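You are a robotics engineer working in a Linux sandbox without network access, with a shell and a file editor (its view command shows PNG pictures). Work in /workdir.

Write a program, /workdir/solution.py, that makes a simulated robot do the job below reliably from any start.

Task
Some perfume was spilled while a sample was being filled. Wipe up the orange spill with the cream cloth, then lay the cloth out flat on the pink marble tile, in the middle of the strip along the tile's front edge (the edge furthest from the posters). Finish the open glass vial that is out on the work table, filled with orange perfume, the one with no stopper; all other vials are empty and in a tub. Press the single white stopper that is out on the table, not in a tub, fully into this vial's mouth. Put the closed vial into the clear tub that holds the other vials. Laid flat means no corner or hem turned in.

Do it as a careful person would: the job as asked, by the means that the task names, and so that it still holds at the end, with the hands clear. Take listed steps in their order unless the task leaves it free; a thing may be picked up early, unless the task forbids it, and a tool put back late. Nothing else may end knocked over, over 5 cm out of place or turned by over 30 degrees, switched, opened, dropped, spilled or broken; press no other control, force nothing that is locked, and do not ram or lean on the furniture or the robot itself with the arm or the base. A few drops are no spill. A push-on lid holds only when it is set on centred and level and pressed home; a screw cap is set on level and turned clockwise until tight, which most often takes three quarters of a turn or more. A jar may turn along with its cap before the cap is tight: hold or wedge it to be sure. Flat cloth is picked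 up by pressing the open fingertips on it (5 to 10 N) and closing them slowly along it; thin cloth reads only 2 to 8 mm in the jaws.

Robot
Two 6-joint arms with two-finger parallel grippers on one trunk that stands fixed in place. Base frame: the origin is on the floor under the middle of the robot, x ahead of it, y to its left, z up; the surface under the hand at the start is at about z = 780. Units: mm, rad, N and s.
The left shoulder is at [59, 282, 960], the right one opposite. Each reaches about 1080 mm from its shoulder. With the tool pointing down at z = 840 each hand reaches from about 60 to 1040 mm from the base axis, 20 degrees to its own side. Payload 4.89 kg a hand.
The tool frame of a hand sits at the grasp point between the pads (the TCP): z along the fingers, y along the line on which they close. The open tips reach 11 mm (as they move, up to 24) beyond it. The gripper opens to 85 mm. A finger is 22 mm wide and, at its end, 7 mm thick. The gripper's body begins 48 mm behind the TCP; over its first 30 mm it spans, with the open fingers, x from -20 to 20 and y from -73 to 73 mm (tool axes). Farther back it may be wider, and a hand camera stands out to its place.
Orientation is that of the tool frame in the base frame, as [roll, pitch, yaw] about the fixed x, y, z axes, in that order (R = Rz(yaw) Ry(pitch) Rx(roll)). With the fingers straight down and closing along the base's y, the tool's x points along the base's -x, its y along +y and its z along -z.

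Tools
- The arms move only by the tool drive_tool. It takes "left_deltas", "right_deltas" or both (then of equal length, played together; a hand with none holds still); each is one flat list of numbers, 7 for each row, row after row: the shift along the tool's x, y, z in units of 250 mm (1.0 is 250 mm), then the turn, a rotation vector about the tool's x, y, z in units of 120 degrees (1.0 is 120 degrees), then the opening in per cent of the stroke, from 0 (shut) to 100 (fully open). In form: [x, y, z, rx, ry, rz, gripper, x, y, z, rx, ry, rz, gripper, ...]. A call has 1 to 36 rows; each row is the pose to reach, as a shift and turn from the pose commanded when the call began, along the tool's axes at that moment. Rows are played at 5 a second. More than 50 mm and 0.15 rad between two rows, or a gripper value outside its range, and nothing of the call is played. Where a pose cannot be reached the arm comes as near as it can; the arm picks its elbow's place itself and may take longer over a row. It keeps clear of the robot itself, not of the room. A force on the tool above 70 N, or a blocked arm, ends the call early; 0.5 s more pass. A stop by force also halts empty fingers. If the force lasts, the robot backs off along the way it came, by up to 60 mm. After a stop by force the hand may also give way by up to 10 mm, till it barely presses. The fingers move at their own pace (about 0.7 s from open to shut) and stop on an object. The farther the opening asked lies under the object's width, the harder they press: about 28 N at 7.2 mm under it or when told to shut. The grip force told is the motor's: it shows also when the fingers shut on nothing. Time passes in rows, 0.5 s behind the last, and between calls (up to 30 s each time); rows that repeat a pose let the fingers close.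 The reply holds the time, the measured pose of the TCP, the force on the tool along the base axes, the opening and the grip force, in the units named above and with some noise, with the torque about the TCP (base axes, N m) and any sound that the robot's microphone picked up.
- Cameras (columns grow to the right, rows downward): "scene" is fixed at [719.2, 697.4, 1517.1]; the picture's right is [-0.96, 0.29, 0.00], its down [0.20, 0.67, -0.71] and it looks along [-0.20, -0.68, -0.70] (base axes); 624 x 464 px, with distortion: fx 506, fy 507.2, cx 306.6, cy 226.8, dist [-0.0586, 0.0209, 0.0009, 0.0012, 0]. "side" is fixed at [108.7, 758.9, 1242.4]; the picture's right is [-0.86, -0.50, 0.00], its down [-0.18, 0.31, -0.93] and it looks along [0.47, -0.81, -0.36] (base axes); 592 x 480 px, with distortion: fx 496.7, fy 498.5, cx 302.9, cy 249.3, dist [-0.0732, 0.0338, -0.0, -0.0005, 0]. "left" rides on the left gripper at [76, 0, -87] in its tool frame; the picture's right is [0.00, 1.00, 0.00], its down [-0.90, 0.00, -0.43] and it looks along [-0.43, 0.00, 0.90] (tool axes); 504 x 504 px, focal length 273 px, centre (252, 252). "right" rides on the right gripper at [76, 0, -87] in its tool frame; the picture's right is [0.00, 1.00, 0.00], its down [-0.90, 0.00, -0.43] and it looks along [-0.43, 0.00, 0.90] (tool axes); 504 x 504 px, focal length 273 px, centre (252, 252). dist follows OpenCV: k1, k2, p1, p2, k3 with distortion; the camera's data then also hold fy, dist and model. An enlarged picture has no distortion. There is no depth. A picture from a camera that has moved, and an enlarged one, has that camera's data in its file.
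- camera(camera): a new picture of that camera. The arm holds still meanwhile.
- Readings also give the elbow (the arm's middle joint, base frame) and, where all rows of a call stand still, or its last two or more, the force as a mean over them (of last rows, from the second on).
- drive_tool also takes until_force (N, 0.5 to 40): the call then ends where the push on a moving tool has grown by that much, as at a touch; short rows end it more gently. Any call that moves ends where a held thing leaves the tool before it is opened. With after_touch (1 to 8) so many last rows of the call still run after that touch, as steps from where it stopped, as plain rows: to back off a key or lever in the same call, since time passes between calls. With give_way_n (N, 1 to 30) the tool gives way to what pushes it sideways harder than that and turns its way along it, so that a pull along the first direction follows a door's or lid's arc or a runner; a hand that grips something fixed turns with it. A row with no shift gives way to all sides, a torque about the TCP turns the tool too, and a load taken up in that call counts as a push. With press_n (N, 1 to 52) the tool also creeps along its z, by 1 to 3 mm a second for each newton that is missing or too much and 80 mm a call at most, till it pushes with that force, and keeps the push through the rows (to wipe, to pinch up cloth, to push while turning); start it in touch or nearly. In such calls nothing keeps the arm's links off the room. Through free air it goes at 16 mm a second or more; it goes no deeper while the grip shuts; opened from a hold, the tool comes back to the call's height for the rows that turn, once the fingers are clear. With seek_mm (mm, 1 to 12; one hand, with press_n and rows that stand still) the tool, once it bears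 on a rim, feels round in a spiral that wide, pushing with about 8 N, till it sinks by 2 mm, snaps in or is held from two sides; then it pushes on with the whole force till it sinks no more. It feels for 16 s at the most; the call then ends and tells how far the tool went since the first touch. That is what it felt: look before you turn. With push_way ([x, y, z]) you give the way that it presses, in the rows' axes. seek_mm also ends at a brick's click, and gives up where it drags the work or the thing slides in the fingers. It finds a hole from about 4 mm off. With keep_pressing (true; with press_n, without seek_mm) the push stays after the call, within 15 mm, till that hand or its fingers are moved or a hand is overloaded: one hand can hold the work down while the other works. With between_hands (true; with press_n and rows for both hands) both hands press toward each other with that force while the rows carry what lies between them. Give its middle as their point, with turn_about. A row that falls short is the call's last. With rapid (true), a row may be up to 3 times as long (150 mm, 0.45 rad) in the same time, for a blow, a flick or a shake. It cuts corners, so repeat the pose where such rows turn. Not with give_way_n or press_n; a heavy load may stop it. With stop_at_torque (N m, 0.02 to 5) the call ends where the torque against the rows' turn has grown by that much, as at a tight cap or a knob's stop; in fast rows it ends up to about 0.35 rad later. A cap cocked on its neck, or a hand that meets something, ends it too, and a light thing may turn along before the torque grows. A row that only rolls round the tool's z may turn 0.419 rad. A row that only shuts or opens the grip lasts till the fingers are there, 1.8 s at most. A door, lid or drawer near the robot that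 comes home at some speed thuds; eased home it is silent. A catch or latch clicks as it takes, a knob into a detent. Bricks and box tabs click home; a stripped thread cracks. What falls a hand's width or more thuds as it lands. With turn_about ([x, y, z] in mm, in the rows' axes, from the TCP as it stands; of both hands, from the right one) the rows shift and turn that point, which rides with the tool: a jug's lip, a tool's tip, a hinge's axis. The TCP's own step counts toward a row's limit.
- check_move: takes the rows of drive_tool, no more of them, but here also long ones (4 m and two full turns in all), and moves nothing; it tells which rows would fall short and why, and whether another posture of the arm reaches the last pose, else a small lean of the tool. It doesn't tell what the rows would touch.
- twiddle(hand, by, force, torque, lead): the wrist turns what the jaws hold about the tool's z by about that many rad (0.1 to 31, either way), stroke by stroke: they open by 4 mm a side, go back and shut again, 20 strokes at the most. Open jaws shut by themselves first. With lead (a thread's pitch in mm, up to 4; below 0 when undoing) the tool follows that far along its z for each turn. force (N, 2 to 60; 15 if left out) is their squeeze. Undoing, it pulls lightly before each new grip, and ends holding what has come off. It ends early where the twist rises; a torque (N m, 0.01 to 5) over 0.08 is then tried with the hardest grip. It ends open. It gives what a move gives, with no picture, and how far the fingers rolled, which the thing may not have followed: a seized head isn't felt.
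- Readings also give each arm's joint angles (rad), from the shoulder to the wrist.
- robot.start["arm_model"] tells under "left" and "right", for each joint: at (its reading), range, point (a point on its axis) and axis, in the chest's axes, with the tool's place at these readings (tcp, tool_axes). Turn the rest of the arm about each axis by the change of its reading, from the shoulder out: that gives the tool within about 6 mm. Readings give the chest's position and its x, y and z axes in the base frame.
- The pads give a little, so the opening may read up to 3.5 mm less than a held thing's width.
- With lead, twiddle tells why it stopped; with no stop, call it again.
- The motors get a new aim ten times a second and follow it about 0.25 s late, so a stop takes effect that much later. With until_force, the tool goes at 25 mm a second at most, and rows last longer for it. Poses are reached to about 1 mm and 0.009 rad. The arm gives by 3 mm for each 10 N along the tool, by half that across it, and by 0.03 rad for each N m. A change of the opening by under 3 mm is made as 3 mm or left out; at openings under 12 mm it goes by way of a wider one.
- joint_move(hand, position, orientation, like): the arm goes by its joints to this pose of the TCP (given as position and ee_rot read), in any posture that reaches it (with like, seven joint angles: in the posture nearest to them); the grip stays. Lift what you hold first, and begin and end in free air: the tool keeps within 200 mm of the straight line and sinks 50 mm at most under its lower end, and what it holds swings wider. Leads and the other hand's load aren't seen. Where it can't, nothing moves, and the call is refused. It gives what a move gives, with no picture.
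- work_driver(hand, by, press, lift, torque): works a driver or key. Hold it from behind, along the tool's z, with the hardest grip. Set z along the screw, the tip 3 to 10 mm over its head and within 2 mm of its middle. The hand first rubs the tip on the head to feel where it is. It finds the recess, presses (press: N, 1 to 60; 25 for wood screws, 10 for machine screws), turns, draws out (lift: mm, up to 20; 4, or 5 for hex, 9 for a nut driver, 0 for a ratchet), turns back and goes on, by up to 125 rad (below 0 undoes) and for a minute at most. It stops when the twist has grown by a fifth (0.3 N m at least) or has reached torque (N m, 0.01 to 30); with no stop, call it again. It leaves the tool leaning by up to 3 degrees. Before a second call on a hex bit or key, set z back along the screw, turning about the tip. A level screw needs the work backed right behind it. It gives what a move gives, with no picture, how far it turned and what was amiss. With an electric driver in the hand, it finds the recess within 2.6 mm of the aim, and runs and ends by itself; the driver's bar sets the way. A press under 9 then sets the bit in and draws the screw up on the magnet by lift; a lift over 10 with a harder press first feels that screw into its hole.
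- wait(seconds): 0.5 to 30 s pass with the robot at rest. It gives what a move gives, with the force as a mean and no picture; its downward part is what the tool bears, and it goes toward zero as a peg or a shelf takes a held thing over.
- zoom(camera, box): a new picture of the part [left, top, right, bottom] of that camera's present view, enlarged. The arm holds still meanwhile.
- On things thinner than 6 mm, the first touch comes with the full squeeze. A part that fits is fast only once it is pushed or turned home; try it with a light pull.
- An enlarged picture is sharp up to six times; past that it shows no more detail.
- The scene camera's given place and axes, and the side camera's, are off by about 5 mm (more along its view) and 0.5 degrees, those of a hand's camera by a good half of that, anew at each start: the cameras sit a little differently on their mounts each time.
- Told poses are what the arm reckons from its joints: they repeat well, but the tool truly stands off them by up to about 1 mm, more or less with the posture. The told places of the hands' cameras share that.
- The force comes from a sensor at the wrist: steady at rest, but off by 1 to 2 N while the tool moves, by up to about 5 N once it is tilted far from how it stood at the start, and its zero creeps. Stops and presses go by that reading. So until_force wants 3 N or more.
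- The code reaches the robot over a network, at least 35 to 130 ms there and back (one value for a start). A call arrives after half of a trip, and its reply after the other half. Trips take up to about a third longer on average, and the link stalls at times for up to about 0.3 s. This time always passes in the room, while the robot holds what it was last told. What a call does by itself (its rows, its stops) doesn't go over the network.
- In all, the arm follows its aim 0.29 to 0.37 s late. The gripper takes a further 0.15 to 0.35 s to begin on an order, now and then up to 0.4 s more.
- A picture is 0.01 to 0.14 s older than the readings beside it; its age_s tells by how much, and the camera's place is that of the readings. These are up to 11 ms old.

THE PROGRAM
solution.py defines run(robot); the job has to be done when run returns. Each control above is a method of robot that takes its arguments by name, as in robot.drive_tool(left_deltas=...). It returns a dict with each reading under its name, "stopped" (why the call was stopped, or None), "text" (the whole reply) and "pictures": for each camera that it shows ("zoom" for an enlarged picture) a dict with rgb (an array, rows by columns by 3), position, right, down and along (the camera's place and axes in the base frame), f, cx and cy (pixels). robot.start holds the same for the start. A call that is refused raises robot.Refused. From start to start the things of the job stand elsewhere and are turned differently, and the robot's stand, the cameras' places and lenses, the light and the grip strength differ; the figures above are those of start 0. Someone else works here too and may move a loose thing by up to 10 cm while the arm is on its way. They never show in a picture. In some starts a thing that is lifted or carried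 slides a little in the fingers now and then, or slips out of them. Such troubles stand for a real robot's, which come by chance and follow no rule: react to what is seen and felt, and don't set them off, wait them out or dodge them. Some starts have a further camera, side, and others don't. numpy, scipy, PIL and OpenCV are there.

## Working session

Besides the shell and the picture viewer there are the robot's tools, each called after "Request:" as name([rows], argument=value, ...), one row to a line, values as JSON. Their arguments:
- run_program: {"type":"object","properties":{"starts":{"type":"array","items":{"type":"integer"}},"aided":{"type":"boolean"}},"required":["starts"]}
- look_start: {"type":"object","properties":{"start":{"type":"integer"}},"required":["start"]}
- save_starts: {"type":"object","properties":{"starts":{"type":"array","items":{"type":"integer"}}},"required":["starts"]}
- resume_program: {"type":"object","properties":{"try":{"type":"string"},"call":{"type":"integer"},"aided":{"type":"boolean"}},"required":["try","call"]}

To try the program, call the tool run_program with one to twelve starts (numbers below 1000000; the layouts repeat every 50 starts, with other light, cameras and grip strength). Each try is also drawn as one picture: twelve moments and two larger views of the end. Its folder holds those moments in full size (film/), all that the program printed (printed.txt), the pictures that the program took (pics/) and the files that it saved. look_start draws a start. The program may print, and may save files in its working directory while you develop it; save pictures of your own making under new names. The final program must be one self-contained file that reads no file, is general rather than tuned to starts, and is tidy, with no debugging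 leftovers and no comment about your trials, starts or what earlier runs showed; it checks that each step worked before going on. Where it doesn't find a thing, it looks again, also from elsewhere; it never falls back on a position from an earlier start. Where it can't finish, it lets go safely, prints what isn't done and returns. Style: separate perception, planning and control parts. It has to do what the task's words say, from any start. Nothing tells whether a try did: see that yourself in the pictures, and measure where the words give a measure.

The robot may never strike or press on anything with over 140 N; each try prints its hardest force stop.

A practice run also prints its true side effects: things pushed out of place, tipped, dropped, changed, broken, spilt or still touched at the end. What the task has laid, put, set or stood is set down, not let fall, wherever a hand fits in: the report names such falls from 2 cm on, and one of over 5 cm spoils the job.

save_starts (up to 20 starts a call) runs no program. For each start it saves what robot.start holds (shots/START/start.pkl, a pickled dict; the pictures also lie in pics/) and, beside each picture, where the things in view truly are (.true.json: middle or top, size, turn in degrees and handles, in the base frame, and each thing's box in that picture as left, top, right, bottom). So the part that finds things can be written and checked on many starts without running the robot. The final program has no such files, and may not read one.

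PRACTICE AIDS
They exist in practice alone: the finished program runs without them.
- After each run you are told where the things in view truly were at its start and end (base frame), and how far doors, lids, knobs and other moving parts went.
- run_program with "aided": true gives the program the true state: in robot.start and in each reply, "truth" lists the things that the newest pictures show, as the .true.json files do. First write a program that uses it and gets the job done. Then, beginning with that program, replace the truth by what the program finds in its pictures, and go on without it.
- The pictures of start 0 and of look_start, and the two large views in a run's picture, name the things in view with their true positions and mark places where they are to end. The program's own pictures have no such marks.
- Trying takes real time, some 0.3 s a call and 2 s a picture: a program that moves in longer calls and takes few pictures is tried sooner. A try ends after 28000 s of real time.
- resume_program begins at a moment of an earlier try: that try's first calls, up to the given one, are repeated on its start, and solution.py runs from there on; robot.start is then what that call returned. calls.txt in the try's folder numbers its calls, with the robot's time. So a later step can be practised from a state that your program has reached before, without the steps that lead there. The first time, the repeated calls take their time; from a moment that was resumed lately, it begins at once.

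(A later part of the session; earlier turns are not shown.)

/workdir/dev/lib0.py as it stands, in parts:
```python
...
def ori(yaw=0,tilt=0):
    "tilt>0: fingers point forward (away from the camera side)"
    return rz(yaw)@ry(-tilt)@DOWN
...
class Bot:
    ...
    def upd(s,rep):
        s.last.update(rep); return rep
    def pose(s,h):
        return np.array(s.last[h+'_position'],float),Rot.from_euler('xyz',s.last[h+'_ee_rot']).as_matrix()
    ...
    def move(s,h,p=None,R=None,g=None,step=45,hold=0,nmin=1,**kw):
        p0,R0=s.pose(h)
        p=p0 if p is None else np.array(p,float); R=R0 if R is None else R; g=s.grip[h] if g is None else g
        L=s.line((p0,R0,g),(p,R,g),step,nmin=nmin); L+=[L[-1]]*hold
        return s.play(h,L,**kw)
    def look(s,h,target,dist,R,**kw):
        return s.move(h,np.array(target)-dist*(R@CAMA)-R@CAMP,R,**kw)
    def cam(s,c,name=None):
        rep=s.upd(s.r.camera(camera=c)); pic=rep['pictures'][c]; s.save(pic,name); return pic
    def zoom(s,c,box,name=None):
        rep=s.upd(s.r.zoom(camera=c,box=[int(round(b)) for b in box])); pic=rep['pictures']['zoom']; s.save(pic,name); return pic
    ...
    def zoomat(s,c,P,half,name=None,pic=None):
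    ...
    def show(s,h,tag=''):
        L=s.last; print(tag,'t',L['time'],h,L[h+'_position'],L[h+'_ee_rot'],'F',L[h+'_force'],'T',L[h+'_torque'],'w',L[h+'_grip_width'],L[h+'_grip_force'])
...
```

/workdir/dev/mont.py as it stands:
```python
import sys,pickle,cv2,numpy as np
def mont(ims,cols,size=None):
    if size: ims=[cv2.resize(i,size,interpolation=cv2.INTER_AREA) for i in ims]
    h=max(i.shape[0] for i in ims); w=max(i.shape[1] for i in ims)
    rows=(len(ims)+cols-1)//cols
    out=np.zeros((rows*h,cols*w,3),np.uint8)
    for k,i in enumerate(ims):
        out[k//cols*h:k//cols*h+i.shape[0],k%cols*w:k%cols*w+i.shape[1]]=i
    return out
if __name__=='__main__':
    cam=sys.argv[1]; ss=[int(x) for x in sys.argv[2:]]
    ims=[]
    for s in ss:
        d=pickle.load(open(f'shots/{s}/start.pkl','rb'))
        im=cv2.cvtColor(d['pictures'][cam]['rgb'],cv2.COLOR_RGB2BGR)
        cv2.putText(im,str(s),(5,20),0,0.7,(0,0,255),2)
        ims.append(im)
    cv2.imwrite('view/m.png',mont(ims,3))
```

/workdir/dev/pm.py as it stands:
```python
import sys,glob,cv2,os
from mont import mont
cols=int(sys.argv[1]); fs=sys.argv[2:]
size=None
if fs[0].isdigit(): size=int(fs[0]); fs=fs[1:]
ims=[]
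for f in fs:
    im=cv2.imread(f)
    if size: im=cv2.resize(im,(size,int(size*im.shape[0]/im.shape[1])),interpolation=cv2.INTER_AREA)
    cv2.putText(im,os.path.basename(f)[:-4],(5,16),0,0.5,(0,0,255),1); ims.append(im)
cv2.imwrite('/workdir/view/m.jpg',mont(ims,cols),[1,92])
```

Request:
run_program(starts=[0], aided=true)

```text
start 0: the program ran to its end; ended at 64 s after 42 calls; force stops 0; side effects: none; picture: runs/005_start0/film.png
truly, at the start (base frame, mm): cleaning cloth middle [754.0, 65.0, 784.0], its own corners [[701.0, 141.0, 785.0], [673.0, 24.0, 783.0], [806.0, -10.0, 784.0], [833.0, 104.0, 786.0]], 98% lying open; pink tile front edge top [630.0, 50.0, 780.0], turned -90.0 degrees; glass vial middle [573.0, 324.0, 798.0], turned 55.0 degrees; vial tub top [793.0, 249.0, 782.0], turned 62.0 degrees; vial stopper middle [510.0, -49.0, 783.0], turned 54.0 degrees; vial stopper middle [744.0, -170.0, 794.0], turned -130.0 degrees; vial stopper middle [745.0, -164.0, 785.0], turned -127.0 degrees; vial stopper middle [744.0, -166.0, 789.0], turned -145.0 degrees; vial stopper middle [750.0, -162.0, 788.0], turned -173.0 degrees; vial stopper middle [763.0, -162.0, 788.0], turned -118.0 degrees; vial stopper middle [755.0, -154.0, 794.0], turned -103.0 degrees; vial stopper middle [765.0, -189.0, 798.0], turned -152.0 degrees; vial stopper middle [745.0, -175.0, 788.0], turned -4.0 degrees; vial stopper middle [752.0, -170.0, 791.0], turned -58.0 degrees; vial stopper middle [775.0, -152.0, 797.0], turned 11.0 degrees; cotton bud middle [775.0, -179.0, 802.0], turned -138.0 degrees
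truly, at the end (base frame, mm): cleaning cloth middle [629.0, 49.0, 783.0], its own corners [[559.0, 113.0, 784.0], [560.0, -10.0, 783.0], [697.0, -13.0, 784.0], [696.0, 107.0, 786.0]], 100% lying open; pink tile front edge top [630.0, 50.0, 780.0], turned -90.0 degrees; glass vial middle [573.0, 324.0, 798.0], turned 55.0 degrees; vial tub top [793.0, 249.0, 782.0], turned 62.0 degrees; vial stopper middle [510.0, -49.0, 783.0], turned 54.0 degrees; vial stopper middle [739.0, 238.0, 804.0], turned -143.0 degrees; vial stopper middle [757.0, 228.0, 804.0], turned -32.0 degrees; vial stopper middle [778.0, 216.0, 804.0], turned 116.0 degrees; glass vial middle [739.0, 238.0, 800.0], turned -143.0 degrees; vial stopper middle [795.0, 208.0, 804.0], turned -170.0 degrees; glass vial middle [757.0, 228.0, 800.0], turned -32.0 degrees; vial stopper middle [733.0, 269.0, 804.0], turned 106.0 degrees; glass vial middle [778.0, 216.0, 800.0], turned 116.0 degrees; vial stopper middle [818.0, 194.0, 804.0], turned -96.0 degrees; glass vial middle [795.0, 208.0, 800.0], turned -170.0 degrees; glass vial middle [733.0, 269.0, 800.0], turned 106.0 degrees
ame': 'cleaning cloth', 'centre': [410.0, 49.0, 786.0], 'corners': [[469.0, -12.0, 784.0], [468.0, 108.0, 786.0], [353.0, 106.0, 787.0], [366.0, -5.0, 781.0]], 'top_z': 806.0, 'own_corners': [[353.0, 106.0, 787.0], [366.0, -5.0, 781.0], [469.0, -12.0, 784.0], [468.0, 108.0, 786.0]], 'lies_open': 0.73}
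 t 57.8 right [467.7, 50.5, 800.6] [-3.14, -0.007, -3.14] F [-3.4, 1.0, 8.1] T [-0.12, -0.1, 0.02] w 60.7 2.7
{'name': 'cleaning cloth', 'centre': [468.0, 50.0, 783.0], 'corners': [[536.0, -11.0, 784.0], [535.0, 107.0, 787.0], [398.0, 114.0, 784.0], [400.0, -9.0, 784.0]], 'top_z': 789.0, 'own_corners': [[398.0, 114.0, 784.0], [400.0, -9.0, 784.0], [536.0, -11.0, 784.0], [535.0, 107.0, 787.0]], 'lies_open': 1.0}
 t 62.0 right [629.5, 49.4, 800.7] [3.14, -0.007, -3.14] F [-3.5, 1.2, 8.6] T [-0.17, -0.09, 0.01] w 60.5 2.1
{'name': 'cleaning cloth', 'centre': [629.0, 49.0, 783.0], 'corners': [[696.0, 107.0, 787.0], [559.0, 113.0, 784.0], [561.0, -10.0, 784.0], [698.0, -12.0, 784.0]], 'top_z': 789.0, 'own_corners': [[559.0, 113.0, 784.0], [561.0, -10.0, 784.0], [698.0, -12.0, 784.0], [696.0, 107.0, 787.0]], 'lies_open': 1.0}
time: 62.0
left_position: [519.9, 193.4, 956.2]
left_ee_rot: [3.141, 0.347, 1.571]
left_force: [-0.5, -0.5, 0.6]
left_torque: [0.09, -0.09, 0.01]
left_grip_width: 85.2
left_grip_force: 0.1
left_joint angles: [0.021, 0.063, 0.0, 2.047, 2.117, 1.223, -1.548]
left_elbow: [87.0, 412.0, 1384.0]
right_position: [629.5, 49.4, 800.7]
right_ee_rot: [3.14, -0.007, -3.14]
right_force: [-3.5, 1.2, 8.6]
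right_torque: [-0.17, -0.09, 0.01]
right_grip_width: 60.5
right_grip_force: 2.1
right_joint angles: [0.504, 0.785, 0.0, 1.372, 2.152, 1.566, 0.503]
right_elbow: [319.9, -268.2, 1260.4]
right joints allow a turn about the tool's z of: [2.443, -3.491]
chest position: [-0.3, -0.1, 960.1]
chest axes: [[1.0, 0.0, 0.0002], [0.0, 1.0, 0.0], [-0.0002, 0.0, 1.0]]
{'name': 'cleaning cloth', 'centre': [629.0, 49.0, 783.0], 'corners': [[696.0, 107.0, 786.0], [559.0, 113.0, 784.0], [560.0, -10.0, 783.0], [697.0, -13.0, 784.0]], 'top_z': 787.0, 'own_corners': [[559.0, 113.0, 784.0], [560.0, -10.0, 783.0], [697.0, -13.0, 784.0], [696.0, 107.0, 786.0]], 'lies_open': 1.0}
{'name': 'cleaning cloth', 'centre': [629.0, 49.0, 783.0], 'corners': [[696.0, 107.0, 786.0], [559.0, 113.0, 784.0], [560.0, -10.0, 783.0], [697.0, -13.0, 784.0]], 'top_z': 787.0, 'own_corners': [[559.0, 113.0, 784.0], [560.0, -10.0, 783.0], [697.0, -13.0, 784.0], [696.0, 107.0, 786.0]], 'lies_open': 1.0}
```

```bash
cd /workdir; cut -c1-230 runs/005_start0/printed.txt | grep -v '^left_\|^right_\|^chest' | head -60; python3 dev/pm.py 4 400 $(ls runs/005_start0/pics/*left*.png | tail -8)
```

```text
{'cotton bud', 'cleaning cloth', 'vial stopper', 'pink tile front edge', 'glass vial', 'vial tub'}
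stopped: stopped in row 13 (right hand): the force on the tool changed by as much as was asked; the commanded pose now lies on the row's line, as far along as the tool got
touch 100 t 9.6 right [479.4, -219.6, 790.9] [3.142, 0.0, -3.141] F [-0.2, 1.3, 0.3] T [-0.16, -0.05, 0.02] w 85.2 0.8
 wait t 10.8 right [479.4, -219.6, 790.9] [3.142, 0.0, -3.141] F [-0.3, 1.3, 0.2] T [-0.18, 0.0, 0.02] w 85.2 0.1
[-0.49, 1.11, 0.24]
stopped: stopped in row 8 (right hand): the force on the tool changed by as much as was asked; the commanded pose now lies on the row's line, as far along as the tool got
touch 50 t 16.0 right [479.7, -219.6, 802.1] [3.142, 0.0, -3.141] F [-0.6, 1.0, 0.3] T [-0.13, -0.12, 0.02] w 42.7 0.0
 wait t 17.2 right [479.7, -219.6, 802.1] [3.142, 0.0, -3.141] F [-0.7, 1.2, -0.4] T [-0.17, -0.1, 0.02] w 42.7 0.0
[-1.01, 0.82, 0.04]
stopped: stopped in row 7 (right hand): the force on the tool changed by as much as was asked; the commanded pose now lies on the row's line, as far along as the tool got
touch 14 t 21.6 right [480.2, -220.3, 804.5] [3.142, 0.0, -3.141] F [-0.6, 1.3, -0.5] T [-0.19, -0.09, 0.0] w 11.5 0.0
 wait t 22.8 right [480.2, -220.3, 804.5] [3.142, 0.0, -3.141] F [-1.0, 1.3, -1.0] T [-0.19, -0.13, 0.0] w 11.5 0.0
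[-0.64, 1.28, -0.69]
stopped: stopped in row 6 (right hand): the force on the tool changed by as much as was asked; the commanded pose now lies on the row's line, as far along as the tool got
touch 0 t 27.2 right [480.1, -219.2, 803.9] [3.142, 0.0, -3.141] F [-0.4, 1.0, -1.2] T [-0.15, -0.05, 0.02] w 0.0 23.1
 wait t 28.4 right [480.1, -219.1, 803.9] [3.142, 0.0, -3.141] F [-0.2, 1.1, -0.9] T [-0.16, -0.01, 0.02] w 0.0 22.1
[-0.29, 1.03, -1.04]
stopped: stopped in row 6 (right hand): the force on the tool changed by as much as was asked; the commanded pose now lies on the row's line, as far along as the tool got
touch 0 t 33.4 right [620.1, -150.3, 804.0] [3.142, 0.0, -3.141] F [-0.8, 1.1, 0.4] T [-0.15, -0.09, 0.0] w 0.0 22.2
 wait t 34.6 right [620.1, -150.2, 804.0] [3.142, 0.0, -3.141] F [-0.6, 1.4, -0.3] T [-0.19, -0.06, 0.0] w 0.0 22.8
[-0.62, 1.04, -0.2]
time: 33.4
right joints allow a turn about the tool's z of: [2.793, -3.142]
stopped in row 6 (right hand): the force on the tool changed by as much as was asked; the commanded pose now lies on the row's line, as far along as the tool got
stopped: stopped in row 11 (right hand): the force on the tool changed by as much as was asked; the commanded pose now lies on the row's line, as far along as the tool got
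 t 42.5 right [754.2, 65.4, 801.6] [3.138, 0.0, 2.892] F [-0.6, 1.6, 0.2] T [-0.22, -0.06, 0.01] w 60.0 0.0
time: 44.5
right joints allow a turn about the tool's z of: [2.269, -3.665]
{'name': 'cleaning cloth', 'centre': [754.0, 65.0, 783.0], 'corners': [[833.0, 105.0, 787.0], [701.0, 142.0, 785.0], [673.0, 24.0, 783.0], [805.0, -10.0, 784.0]], 'top_z': 788.0, 'own_corners': [[701.0, 142.0, 785.0], [673.0, 24.0
 t 47.5 right [651.5, 60.0, 800.8] [3.14, 0.005, 3.142] F [1.9, 0.7, 7.4] T [-0.04, -0.02, 0.0] w 60.5 1.7
{'name': 'cleaning cloth', 'centre': [652.0, 59.0, 783.0], 'corners': [[720.0, -2.0, 784.0], [719.0, 118.0, 787.0], [581.0, 121.0, 785.0], [583.0, 0.0, 783.0]], 'top_z': 788.0, 'own_corners': [[581.0, 121.0, 785.0], [583.0, 0.0, 7
 t 50.8 right [539.6, 54.0, 800.9] [3.14, 0.004, 3.142] F [2.2, 1.9, 6.8] T [-0.22, 0.03, 0.02] w 60.5 1.6
{'name': 'cleaning cloth', 'centre': [540.0, 53.0, 783.0], 'corners': [[608.0, -7.0, 784.0], [607.0, 112.0, 787.0], [469.0, 115.0, 785.0], [472.0, -6.0, 783.0]], 'top_z': 788.0, 'own_corners': [[469.0, 115.0, 785.0], [472.0, -6.0,
 t 53.8 right [435.2, 50.2, 800.7] [-3.141, -0.001, 3.142] F [2.0, 1.0, 8.7] T [-0.05, -0.11, 0.0] w 60.5 2.2
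{'name': 'cleaning cloth', 'centre': [445.0, 50.0, 786.0], 'corners': [[503.0, -12.0, 784.0], [502.0, 108.0, 786.0], [385.0, 105.0, 787.0], [401.0, -5.0, 781.0]], 'top_z': 805.0, 'own_corners': [[385.0, 105.0, 787.0], [401.0, -5.0
 t 55.5 right [400.5, 50.1, 800.6] [-3.141, -0.001, 3.142] F [1.6, 1.0, 8.2] T [-0.11, -0.14, 0.01] w 60.5 2.1
{'name': 'cleaning cloth', 'centre': [410.0, 49.0, 786.0], 'corners': [[469.0, -12.0, 784.0], [468.0, 108.0, 786.0], [353.0, 106.0, 787.0], [366.0, -5.0, 781.0]], 'top_z': 806.0, 'own_corners': [[353.0, 106.0, 787.0], [366.0, -5.0
 t 57.8 right [467.7, 50.5, 800.6] [-3.14, -0.007, -3.14] F [-3.4, 1.0, 8.1] T [-0.12, -0.1, 0.02] w 60.7 2.7
{'name': 'cleaning cloth', 'centre': [468.0, 50.0, 783.0], 'corners': [[536.0, -11.0, 784.0], [535.0, 107.0, 787.0], [398.0, 114.0, 784.0], [400.0, -9.0, 784.0]], 'top_z': 789.0, 'own_corners': [[398.0, 114.0, 784.0], [400.0, -9.0
 t 62.0 right [629.5, 49.4, 800.7] [3.14, -0.007, -3.14] F [-3.5, 1.2, 8.6] T [-0.17, -0.09, 0.01] w 60.5 2.1
{'name': 'cleaning cloth', 'centre': [629.0, 49.0, 783.0], 'corners': [[696.0, 107.0, 787.0], [559.0, 113.0, 784.0], [561.0, -10.0, 784.0], [698.0, -12.0, 784.0]], 'top_z': 789.0, 'own_corners': [[559.0, 113.0, 784.0], [561.0, -10
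time: 62.0
right joints allow a turn about the tool's z of: [2.443, -3.491]
{'name': 'cleaning cloth', 'centre': [629.0, 49.0, 783.0], 'corners': [[696.0, 107.0, 786.0], [559.0, 113.0, 784.0], [560.0, -10.0, 783.0], [697.0, -13.0, 784.0]], 'top_z': 787.0, 'own_corners': [[559.0, 113.0, 784.0], [560.0, -10
{'name': 'cleaning cloth', 'centre': [629.0, 49.0, 783.0], 'corners': [[696.0, 107.0, 786.0], [559.0, 113.0, 784.0], [560.0, -10.0, 783.0], [697.0, -13.0, 784.0]], 'top_z': 787.0, 'own_corners': [[559.0, 113.0, 784.0], [560.0, -10
```

View /workdir/view/m.jpg

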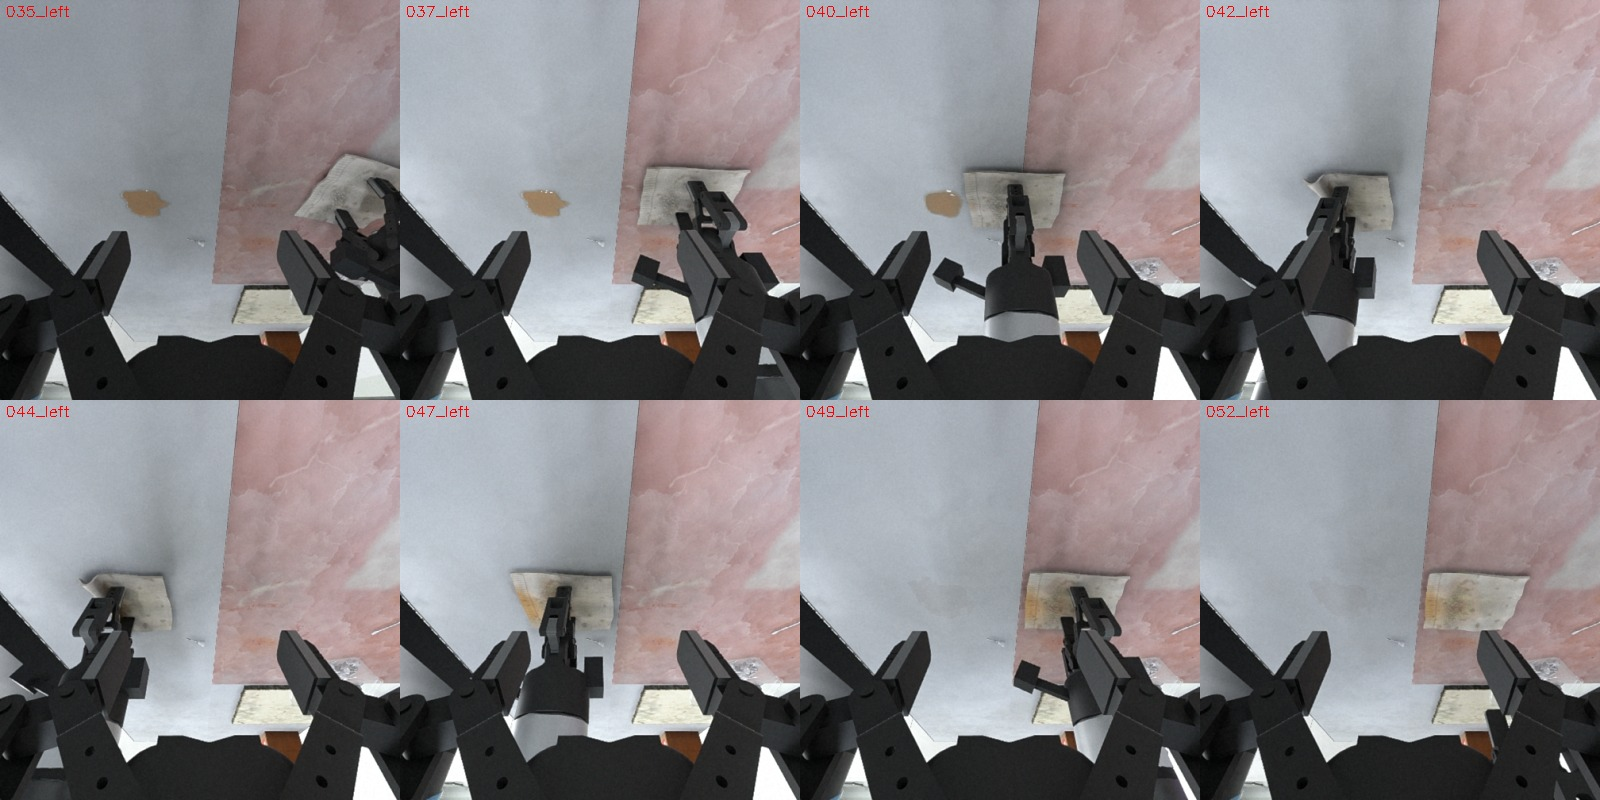

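```bash
cd /workdir; cat > dev/e3.py <<'E'
def cl(b):
    for t in b.last.get('truth',[]):
        if t['name']=='cleaning cloth': print({k:v for k,v in t.items() if k in('centre','top_z','lies_open')})
def press(b,xy,g,f=8):
    b.move('right',[*xy,830],ori(),g=g); b.move('right',[*xy,812])
    b.move('right',[*xy,785],step=3,until_force=4)
    b.move('right',hold=2,press_n=f)
def slide(b,xy,f=8,step=10):
    z=b.pose('right')[0][2]
    b.move('right',[*xy,z],ori(),step=step,press_n=f); b.show('right'); b.cam('left'); cl(b)
def run(robot):
    b=Bot(robot); b.grip['right']=70
    b.look('left',[480,60,780],300,ori(-90,30))
    b.zoomat('left',[435,50,780],70,'a'); b.zoomat('scene',[435,50,780],60)
    b.upd(robot.wait(seconds=30))
    b.zoomat('left',[435,50,780],70,'b'); b.zoomat('scene',[435,50,780],60)
    press(b,(590,50),70)
    slide(b,(470,50)); slide(b,(340,50))
    b.move('right',[340,50,830])
    press(b,(420,50),70)
    slide(b,(550,50)); slide(b,(670,50))
    b.move('right',[670,50,900])
    b.zoomat('left',[435,50,780],70,'c'); b.zoomat('scene',[435,50,780],60)
E
cat dev/lib0.py dev/e3.py > solution.py
```

```text
(no output)
```

Request:
resume_program(try="005_start0", call=42, aided=true)

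```text
start 0: the program ran to its end; ended at 124 s after 26 calls; force stops 0; side effects: none; picture: runs/006_start0/film.png
truly, at the start (base frame, mm): cleaning cloth middle [754.0, 65.0, 784.0], its own corners [[701.0, 141.0, 785.0], [673.0, 24.0, 783.0], [806.0, -10.0, 784.0], [833.0, 104.0, 786.0]], 98% lying open; pink tile front edge top [630.0, 50.0, 780.0], turned -90.0 degrees; glass vial middle [573.0, 324.0, 798.0], turned 55.0 degrees; vial tub top [793.0, 249.0, 782.0], turned 62.0 degrees; vial stopper middle [510.0, -49.0, 783.0], turned 54.0 degrees; vial stopper middle [744.0, -170.0, 794.0], turned -130.0 degrees; vial stopper middle [745.0, -164.0, 785.0], turned -127.0 degrees; vial stopper middle [744.0, -166.0, 789.0], turned -145.0 degrees; vial stopper middle [750.0, -162.0, 788.0], turned -173.0 degrees; vial stopper middle [763.0, -162.0, 788.0], turned -118.0 degrees; vial stopper middle [755.0, -154.0, 794.0], turned -103.0 degrees; vial stopper middle [765.0, -189.0, 798.0], turned -152.0 degrees; vial stopper middle [745.0, -175.0, 788.0], turned -4.0 degrees; vial stopper middle [752.0, -170.0, 791.0], turned -58.0 degrees; vial stopper middle [775.0, -152.0, 797.0], turned 11.0 degrees; cotton bud middle [775.0, -179.0, 802.0], turned -138.0 degrees
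truly, at the end (base frame, mm): cleaning cloth middle [628.0, 50.0, 782.0], its own corners [[558.0, 115.0, 784.0], [558.0, -8.0, 783.0], [695.0, -13.0, 784.0], [695.0, 108.0, 787.0]], 100% lying open; pink tile front edge top [630.0, 50.0, 780.0], turned -90.0 degrees; glass vial middle [573.0, 324.0, 798.0], turned 55.0 degrees; vial tub top [793.0, 249.0, 782.0], turned 62.0 degrees; vial stopper middle [510.0, -49.0, 783.0], turned 54.0 degrees; vial stopper middle [778.0, 216.0, 804.0], turned 116.0 degrees; vial stopper middle [757.0, 228.0, 804.0], turned -32.0 degrees; vial stopper middle [739.0, 238.0, 804.0], turned -143.0 degrees; vial stopper middle [795.0, 208.0, 804.0], turned -170.0 degrees; glass vial middle [778.0, 216.0, 800.0], turned 116.0 degrees; glass vial middle [757.0, 228.0, 800.0], turned -32.0 degrees; vial stopper middle [818.0, 194.0, 804.0], turned -96.0 degrees; glass vial middle [739.0, 238.0, 800.0], turned -143.0 degrees; glass vial middle [795.0, 208.0, 800.0], turned -170.0 degrees; cotton bud middle [857.0, -4.0, 782.0], turned -132.0 degrees; glass vial middle [818.0, 194.0, 800.0], turned -96.0 degrees
stopped: stopped in row 7 (right hand): the force on the tool changed by as much as was asked; the commanded pose now lies on the row's line, as far along as the tool got
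 t 105.0 right [471.5, 50.4, 800.6] [3.142, 0.007, -3.141] F [1.8, 0.7, 8.4] T [-0.09, -0.09, 0.03] w 60.5 2.2
{'centre': [510.0, 50.0, 782.0], 'top_z': 787.0, 'lies_open': 1.0}
 t 108.8 right [339.1, 51.1, 800.9] [3.14, 0.002, 3.135] F [2.2, 1.3, 6.1] T [-0.24, -0.05, 0.03] w 60.5 1.2
{'centre': [378.0, 51.0, 782.0], 'top_z': 787.0, 'lies_open': 1.0}
stopped: stopped in row 7 (right hand): the force on the tool changed by as much as was asked; the commanded pose now lies on the row's line, as far along as the tool got
 t 118.5 right [549.2, 50.7, 800.6] [3.141, -0.004, -3.138] F [-3.4, 1.2, 9.5] T [-0.16, -0.06, 0.01] w 60.7 2.5
{'centre': [507.0, 51.0, 782.0], 'top_z': 789.0, 'lies_open': 1.0}
 t 121.9 right [670.8, 49.8, 800.9] [-3.142, 0.002, 3.138] F [-3.6, 0.7, 9.6] T [-0.13, -0.09, 0.01] w 60.5 2.0
{'centre': [628.0, 50.0, 782.0], 'top_z': 789.0, 'lies_open': 1.0}
```

```bash
cd /workdir; python3 dev/pm.py 3 $(ls runs/006_start0/pics/*zoom*.png | sed -n '1p;3p;5p')  $(ls runs/006_start0/pics/*zoom*.png | sed -n '2p;4p;6p')
```

```text
(no output)
```

View /workdir/view/m.jpg

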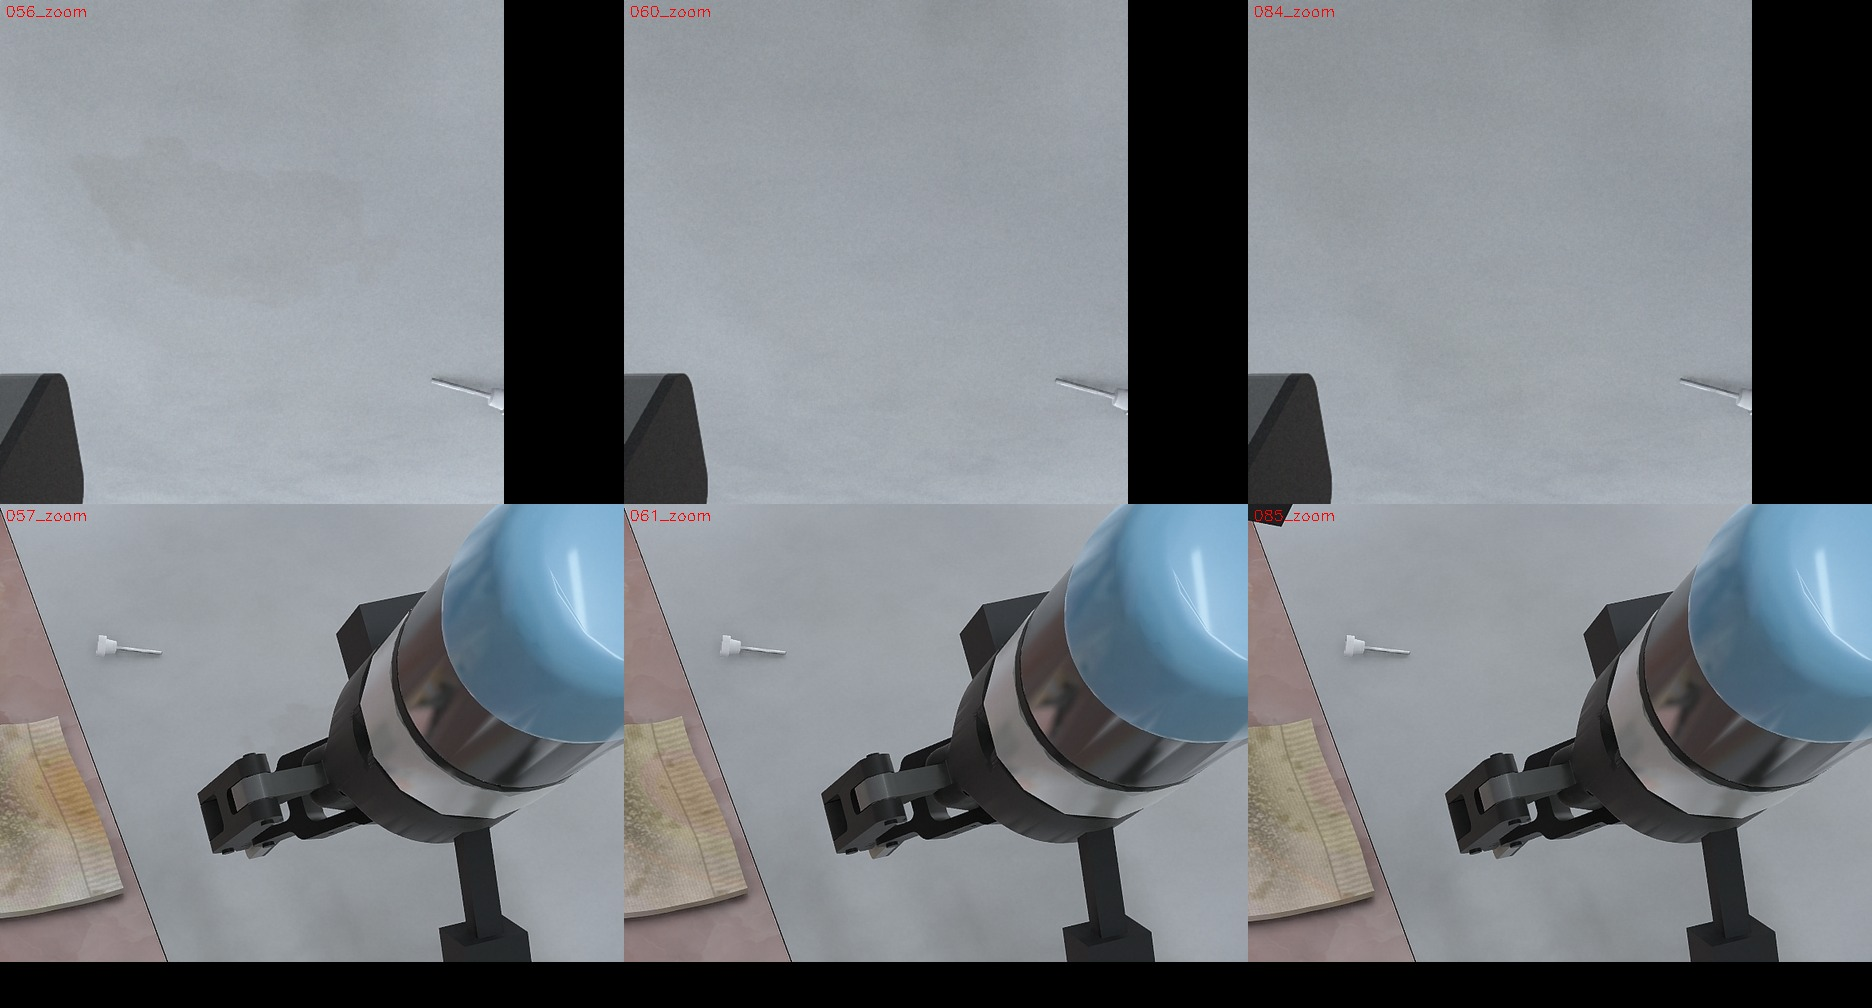

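```bash
cd /workdir
cat > dev/e4.py <<'E'
def run(robot):
    b=Bot(robot)
    b.move('right',[450,-200,950],ori())
    b.zoom('right',[105,275,189,359],'fl'); b.zoom('right',[320,275,404,359],'fr')
    b.move('right',g=0,hold=4)
    b.zoom('right',[210,265,294,349],'fc')
    b.move('right',g=30,hold=4)
    b.zoom('right',[189,255,315,381],'f30')
    b.look('left',[510,-49,785],260,ori(-105,40))
    b.zoomat('left',[510,-49,785],42)
E
cat dev/lib0.py dev/e4.py > solution.py
```

```text
(no output)
```

Request:
run_program(starts=[0])

```text
start 0: the program ran to its end; ended at 11 s after 9 calls; force stops 0; side effects: none; picture: runs/007_start0/film.png
truly, at the start (base frame, mm): cleaning cloth middle [754.0, 65.0, 784.0], its own corners [[701.0, 141.0, 785.0], [673.0, 24.0, 783.0], [806.0, -10.0, 784.0], [833.0, 104.0, 786.0]], 98% lying open; pink tile front edge top [630.0, 50.0, 780.0], turned -90.0 degrees; glass vial middle [573.0, 324.0, 798.0], turned 55.0 degrees; vial tub top [793.0, 249.0, 782.0], turned 62.0 degrees; vial stopper middle [510.0, -49.0, 783.0], turned 54.0 degrees; vial stopper middle [744.0, -170.0, 794.0], turned -130.0 degrees; vial stopper middle [745.0, -164.0, 785.0], turned -127.0 degrees; vial stopper middle [744.0, -166.0, 789.0], turned -145.0 degrees; vial stopper middle [750.0, -162.0, 788.0], turned -173.0 degrees; vial stopper middle [763.0, -162.0, 788.0], turned -118.0 degrees; vial stopper middle [755.0, -154.0, 794.0], turned -103.0 degrees; vial stopper middle [765.0, -189.0, 798.0], turned -152.0 degrees; vial stopper middle [745.0, -175.0, 788.0], turned -4.0 degrees; vial stopper middle [752.0, -170.0, 791.0], turned -58.0 degrees; vial stopper middle [775.0, -152.0, 797.0], turned 11.0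 degrees; cotton bud middle [775.0, -179.0, 802.0], turned -138.0 degrees
truly, at the end (base frame, mm): cleaning cloth middle [754.0, 65.0, 784.0], its own corners [[701.0, 141.0, 785.0], [673.0, 24.0, 783.0], [806.0, -10.0, 784.0], [833.0, 104.0, 786.0]], 98% lying open; pink tile front edge top [630.0, 50.0, 780.0], turned -90.0 degrees; glass vial middle [573.0, 324.0, 798.0], turned 55.0 degrees; vial tub top [793.0, 249.0, 782.0], turned 62.0 degrees; vial stopper middle [510.0, -49.0, 783.0], turned 54.0 degrees; vial stopper middle [739.0, 238.0, 804.0], turned -143.0 degrees; glass vial middle [739.0, 238.0, 800.0], turned -143.0 degrees; vial stopper middle [757.0, 228.0, 804.0], turned -32.0 degrees; glass vial middle [757.0, 228.0, 800.0], turned -32.0 degrees; vial stopper middle [733.0, 269.0, 804.0], turned 106.0 degrees; vial stopper middle [778.0, 216.0, 804.0], turned 116.0 degrees; glass vial middle [733.0, 269.0, 800.0], turned 106.0 degrees; glass vial middle [778.0, 216.0, 800.0], turned 116.0 degrees; vial stopper middle [795.0, 208.0, 804.0], turned -170.0 degrees; vial stopper middle [761.0, 258.0, 804.0], turned -106.0 degrees; glass vial middle [795.0, 208.0, 800.0], turned -170.0 degrees
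```

```bash
cd /workdir; python3 dev/pm.py 3 $(ls runs/007_start0/pics/*zoom*.png)
```

```text
(no output)
```

View /workdir/view/m.jpg

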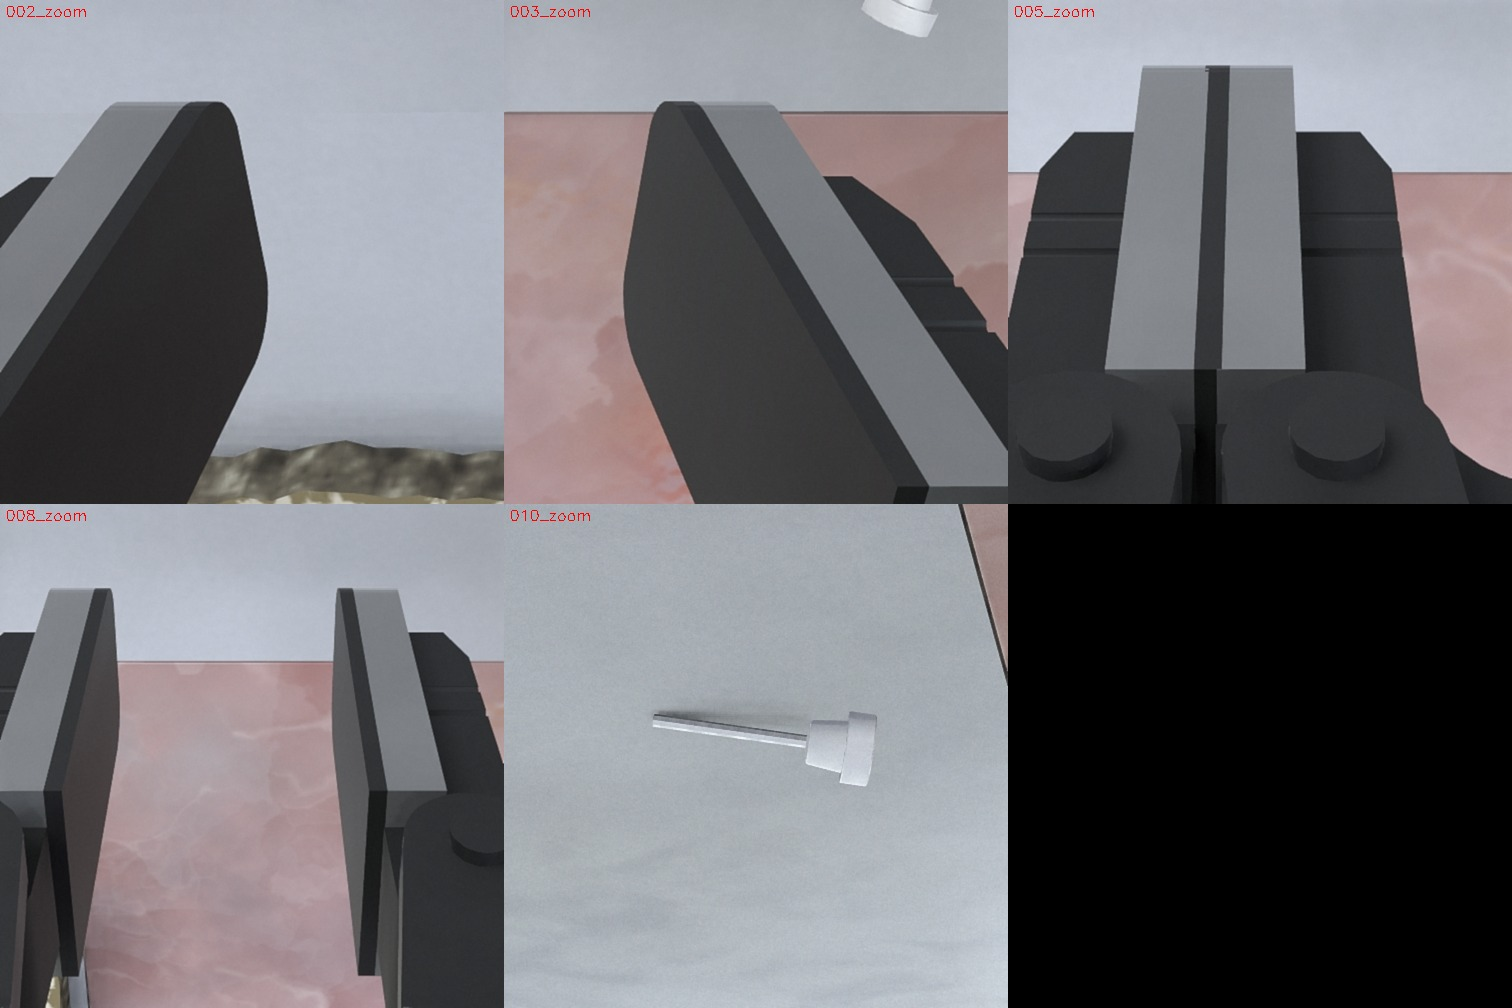

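```bash
cd /workdir; python3 - <<'E'
import pickle,numpy as np,glob
from scipy.spatial.transform import Rotation as Rot
np.set_printoptions(precision=4,suppress=True)
for s in range(5):
    d=pickle.load(open(f'shots/{s}/start.pkl','rb'))
    for h in('left','right'):
        R=Rot.from_euler('xyz',d[h+'_ee_rot']).as_matrix(); p=np.array(d[h+'_position']); c=d['pictures'][h]
        print(s,h,R.T@(c['position']-p),R.T@c['along'],R.T@c['right'])
for f in sorted(glob.glob('runs/004_start0/*.pkl'))+sorted(glob.glob('runs/007_start0/*.pkl')):
    c=pickle.load(open(f,'rb')); d=c['state']; h='right' if '/s_' in f or '/f' in f else 'left'
    R=Rot.from_euler('xyz',d[h+'_ee_rot']).as_matrix(); p=np.array(d[h+'_position'])
    print(f[-10:],h,R.T@(c['position']-p),R.T@c['along'],R.T@c['right'],c['f'],c['cx'],c['cy'],d[h+'_grip_width'],d['time'])
E
```

```text
0 left [ 76.7735   0.3899 -86.5465] [-0.4301  0.0004  0.9027] [ 0.0007  1.     -0.0002]
0 right [ 77.       0.0108 -85.6   ] [-0.429   0.0016  0.9034] [-0.0002  1.     -0.0019]
1 left [ 75.9862   0.9662 -86.5237] [-0.4316 -0.0011  0.9022] [-0.001   1.      0.0007]
1 right [ 76.7007   0.5134 -85.0993] [-0.4313 -0.0002  0.9022] [0.001  1.     0.0008]
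2 left [ 76.8002  -0.4172 -86.9003] [-0.4313 -0.0015  0.9022] [-0.0006  1.      0.0014]
2 right [ 76.2997  -0.2564 -85.5999] [-0.4316 -0.0002  0.9021] [0.0004 1.     0.0004]
3 left [ 76.673    0.0041 -86.4468] [-0.4315  0.0001  0.902 ] [0.0008 1.     0.0003]
3 right [ 76.1991  -0.4847 -85.8009] [-0.4312 -0.0002  0.9023] [0.0001 1.     0.0003]
4 left [ 75.5997   0.4935 -86.6003] [-0.4313 -0.0006  0.9022] [-0.0014  1.      0.    ]
4 right [ 76.9001   0.3035 -85.3999] [-0.4316 -0.0004  0.9021] [-0.0013  1.     -0.0001]
c_topz.pkl left [ 76.6945   0.4194 -86.7251] [-0.429   0.0007  0.9034] [ 0.0005  1.     -0.0006] 545.6 266.0 252.0 85.2 22.9
closed.pkl left [ 76.6892   0.5193 -86.6882] [-0.4291  0.0006  0.9032] [ 0.0009  1.     -0.0002] 272.8 252.0 252.0 0.0 25.5
_sidez.pkl right [ 76.6556   0.8095 -85.7801] [-0.4303  0.001   0.9027] [-0.0005  1.     -0.0014] 1636.7 246.0 252.0 85.2 5.9
/s_top.pkl right [ 76.4788   0.0273 -85.394 ] [-0.4298  0.0005  0.903 ] [ 0.0008  1.     -0.0002] 272.8 252.0 252.0 85.2 2.0
s_topz.pkl right [ 76.7459  -0.1712 -85.4899] [-0.4308  0.0011  0.9025] [ 0.0005  1.     -0.001 ] 1636.7 264.0 246.0 85.2 2.0
_sidez.pkl left [ 76.4396   0.5567 -86.7854] [-0.428   0.002   0.9037] [ 0.0001  1.     -0.0022] 545.6 250.0 252.0 85.2 20.4
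/t_top.pkl left [ 76.0181   0.7242 -86.0866] [-0.4269  0.0008  0.9043] [ 0.001   1.     -0.0004] 272.8 252.0 252.0 85.2 17.9
t_topz.pkl left [ 76.3267   0.8256 -86.2723] [-0.4267  0.0007  0.9044] [ 0.0011  1.     -0.0002] 545.6 254.0 252.0 85.2 17.9
_sidez.pkl left [ 76.8151   0.6063 -86.72  ] [-0.4285  0.0001  0.9036] [-0.0008  1.     -0.0004] 1636.7 258.0 258.0 85.2 14.1
v_topz.pkl left [ 76.2542   0.6395 -86.433 ] [-0.4298  0.0019  0.9029] [ 0.0002  1.     -0.0021] 1636.7 246.0 252.0 85.2 11.5
t0/f30.pkl right [ 76.7999   0.1107 -85.5001] [-0.4294  0.0015  0.9031] [-0.0004  1.     -0.0019] 1091.2 252.0 -12.0 25.9 7.1
rt0/fc.pkl right [ 76.8     -0.0894 -85.7   ] [-0.4293  0.0015  0.9031] [-0.0002  1.     -0.0018] 1636.7 252.0 -78.0 0.0 4.9
rt0/fl.pkl right [ 76.8001  -0.0183 -85.5001] [-0.4298  0.0008  0.9029] [-0.0002  1.     -0.001 ] 1636.7 882.0 -138.0 85.2 1.7
rt0/fr.pkl right [ 76.8      0.1818 -85.5998] [-0.4295  0.0003  0.903 ] [-0.0002  1.     -0.0005] 1636.7 -408.0 -138.0 85.2 1.7
```

```bash
cd /workdir; cat > dev/padfit.py <<'E'
import pickle,numpy as np,cv2
from scipy.optimize import least_squares
from scipy.spatial import cKDTree
from scipy.spatial.transform import Rotation as Rot
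np.set_printoptions(precision=3,suppress=True)
A=np.array([-0.4298,0,0.9029]); D=np.array([-0.9029,0,-0.4298]); RC=np.stack([[0,1,0],D,A],1)
def outline(y,tip,r,hw=11):
    pts=[(hw,tip-z) for z in np.arange(30,r,-.05)]
    pts+=[(hw-r+r*np.cos(a),tip-r+r*np.sin(a)) for a in np.linspace(0,np.pi/2,200)]
    pts+=[(x,tip) for x in np.linspace(hw-r,r-hw,400)]
    pts+=[(r-hw+r*np.cos(a),tip-r+r*np.sin(a)) for a in np.linspace(np.pi/2,np.pi,200)]
    pts+=[(-hw,tip-z) for z in np.arange(r,36,.05)]
    p=np.array(pts); return np.c_[p[:,0],np.full(len(p),y),p[:,1]]
data=[]
for n,sg,rows in(('fl',-1,(106,430)),('fr',1,(120,495))):
    c=pickle.load(open(f'runs/007_start0/{n}.pkl','rb')); g=c['rgb'].mean(2)
    pts=[]
    for v in range(*rows,3):
        i=np.where(g[v]<100)[0]; pts.append((i.max()+1 if sg<0 else i.min(),v+.5))
    for u in ((213,216,218) if sg<0 else (168,171,174)):
        pts.append((u+.5,np.where(g[:,u]<105)[0].min()))
    data.append((c,sg,np.array(pts)))
def res(x):
    out=[]
    R=RC@Rot.from_rotvec(x[3:6]/1000).as_matrix()
    for c,sg,pts in data:
        q=(outline(sg*42.6,10.9,x[6],x[7])-[76.5,0,-86]-x[:3])@R
        uv=q[:,:2]/q[:,2:]*c['f']+[c['cx'],c['cy']]
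        d,i=cKDTree(uv).query(pts); t=uv[i+1]-uv[i-1]; t/=np.linalg.norm(t,axis=1)[:,None]; e=pts-uv[i]
        out+=list(e[:,0]*t[:,1]-e[:,1]*t[:,0])
    return np.r_[np.array(out)/0.5,x[:3]/3,x[3:6]/5]
s=least_squares(res,[0.1,3,0.1,0.1,0.1,0.1,4,11],diff_step=1e-3); print(s.x,np.sqrt(np.mean(s.fun**2)),np.sqrt(np.diag(np.linalg.inv(s.jac.T@s.jac))))
E
python3 dev/padfit.py
```

```text
[-3.175  2.868 -0.132  1.514  2.759  0.343  5.01  11.042] 0.7192013638461728 [0.115 0.104 0.094 1.289 0.742 0.199 0.048 0.014]
```

```bash
cd /workdir; cat > dev/e5.py <<'E'
np.set_printoptions(precision=2,suppress=True)
def run(robot):
    b=Bot(robot)
    for tilt in(-42,-20,42):
        R=ori(0,tilt)
        b.move('right',[450,-200,830],R,g=20,hold=2)
        b.move('right',[450,-200,812],R)
        b.move('right',[450,-200,790],step=1.5,until_force=3.5); b.show('right',f'tilt {tilt}')
        p,R=b.pose('right'); sx=-11 if tilt<0 else 11
        print(' sharp corner z',(p+R@[sx,0,24.5])[2],'round',(p+R@[sx*6/11,0,19.5])[2]-5)
        b.move('right',[450,-200,850])
    R=ori(40,40); b.move('right',[480,100,850],R)
    rng=np.random.default_rng(0)
    p0,R0=b.pose('right')
    for k in range(14):
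        d=rng.normal(size=3)*[0.3,1,3,0.3,0.3,10,0][k%7]
        p,Rm=b.pose('right')
        rep=b.upd(robot.drive_tool(right_deltas=[float(x) for x in list(Rm.T@d/250)+[0,0,0,20]]))
        p1,R1=b.pose('right')
        b.upd(robot.wait(seconds=0.5)); p2,R2=b.pose('right')
        p0=p0+d
        print(d,'step err',p1-p-d,'settle',p2-p1,'cum',p2-p0,'rot',Rot.from_matrix(R2@R0.T).as_rotvec()*1000)
E
cat dev/lib0.py dev/e5.py > solution.py
```

```text
(no output)
```

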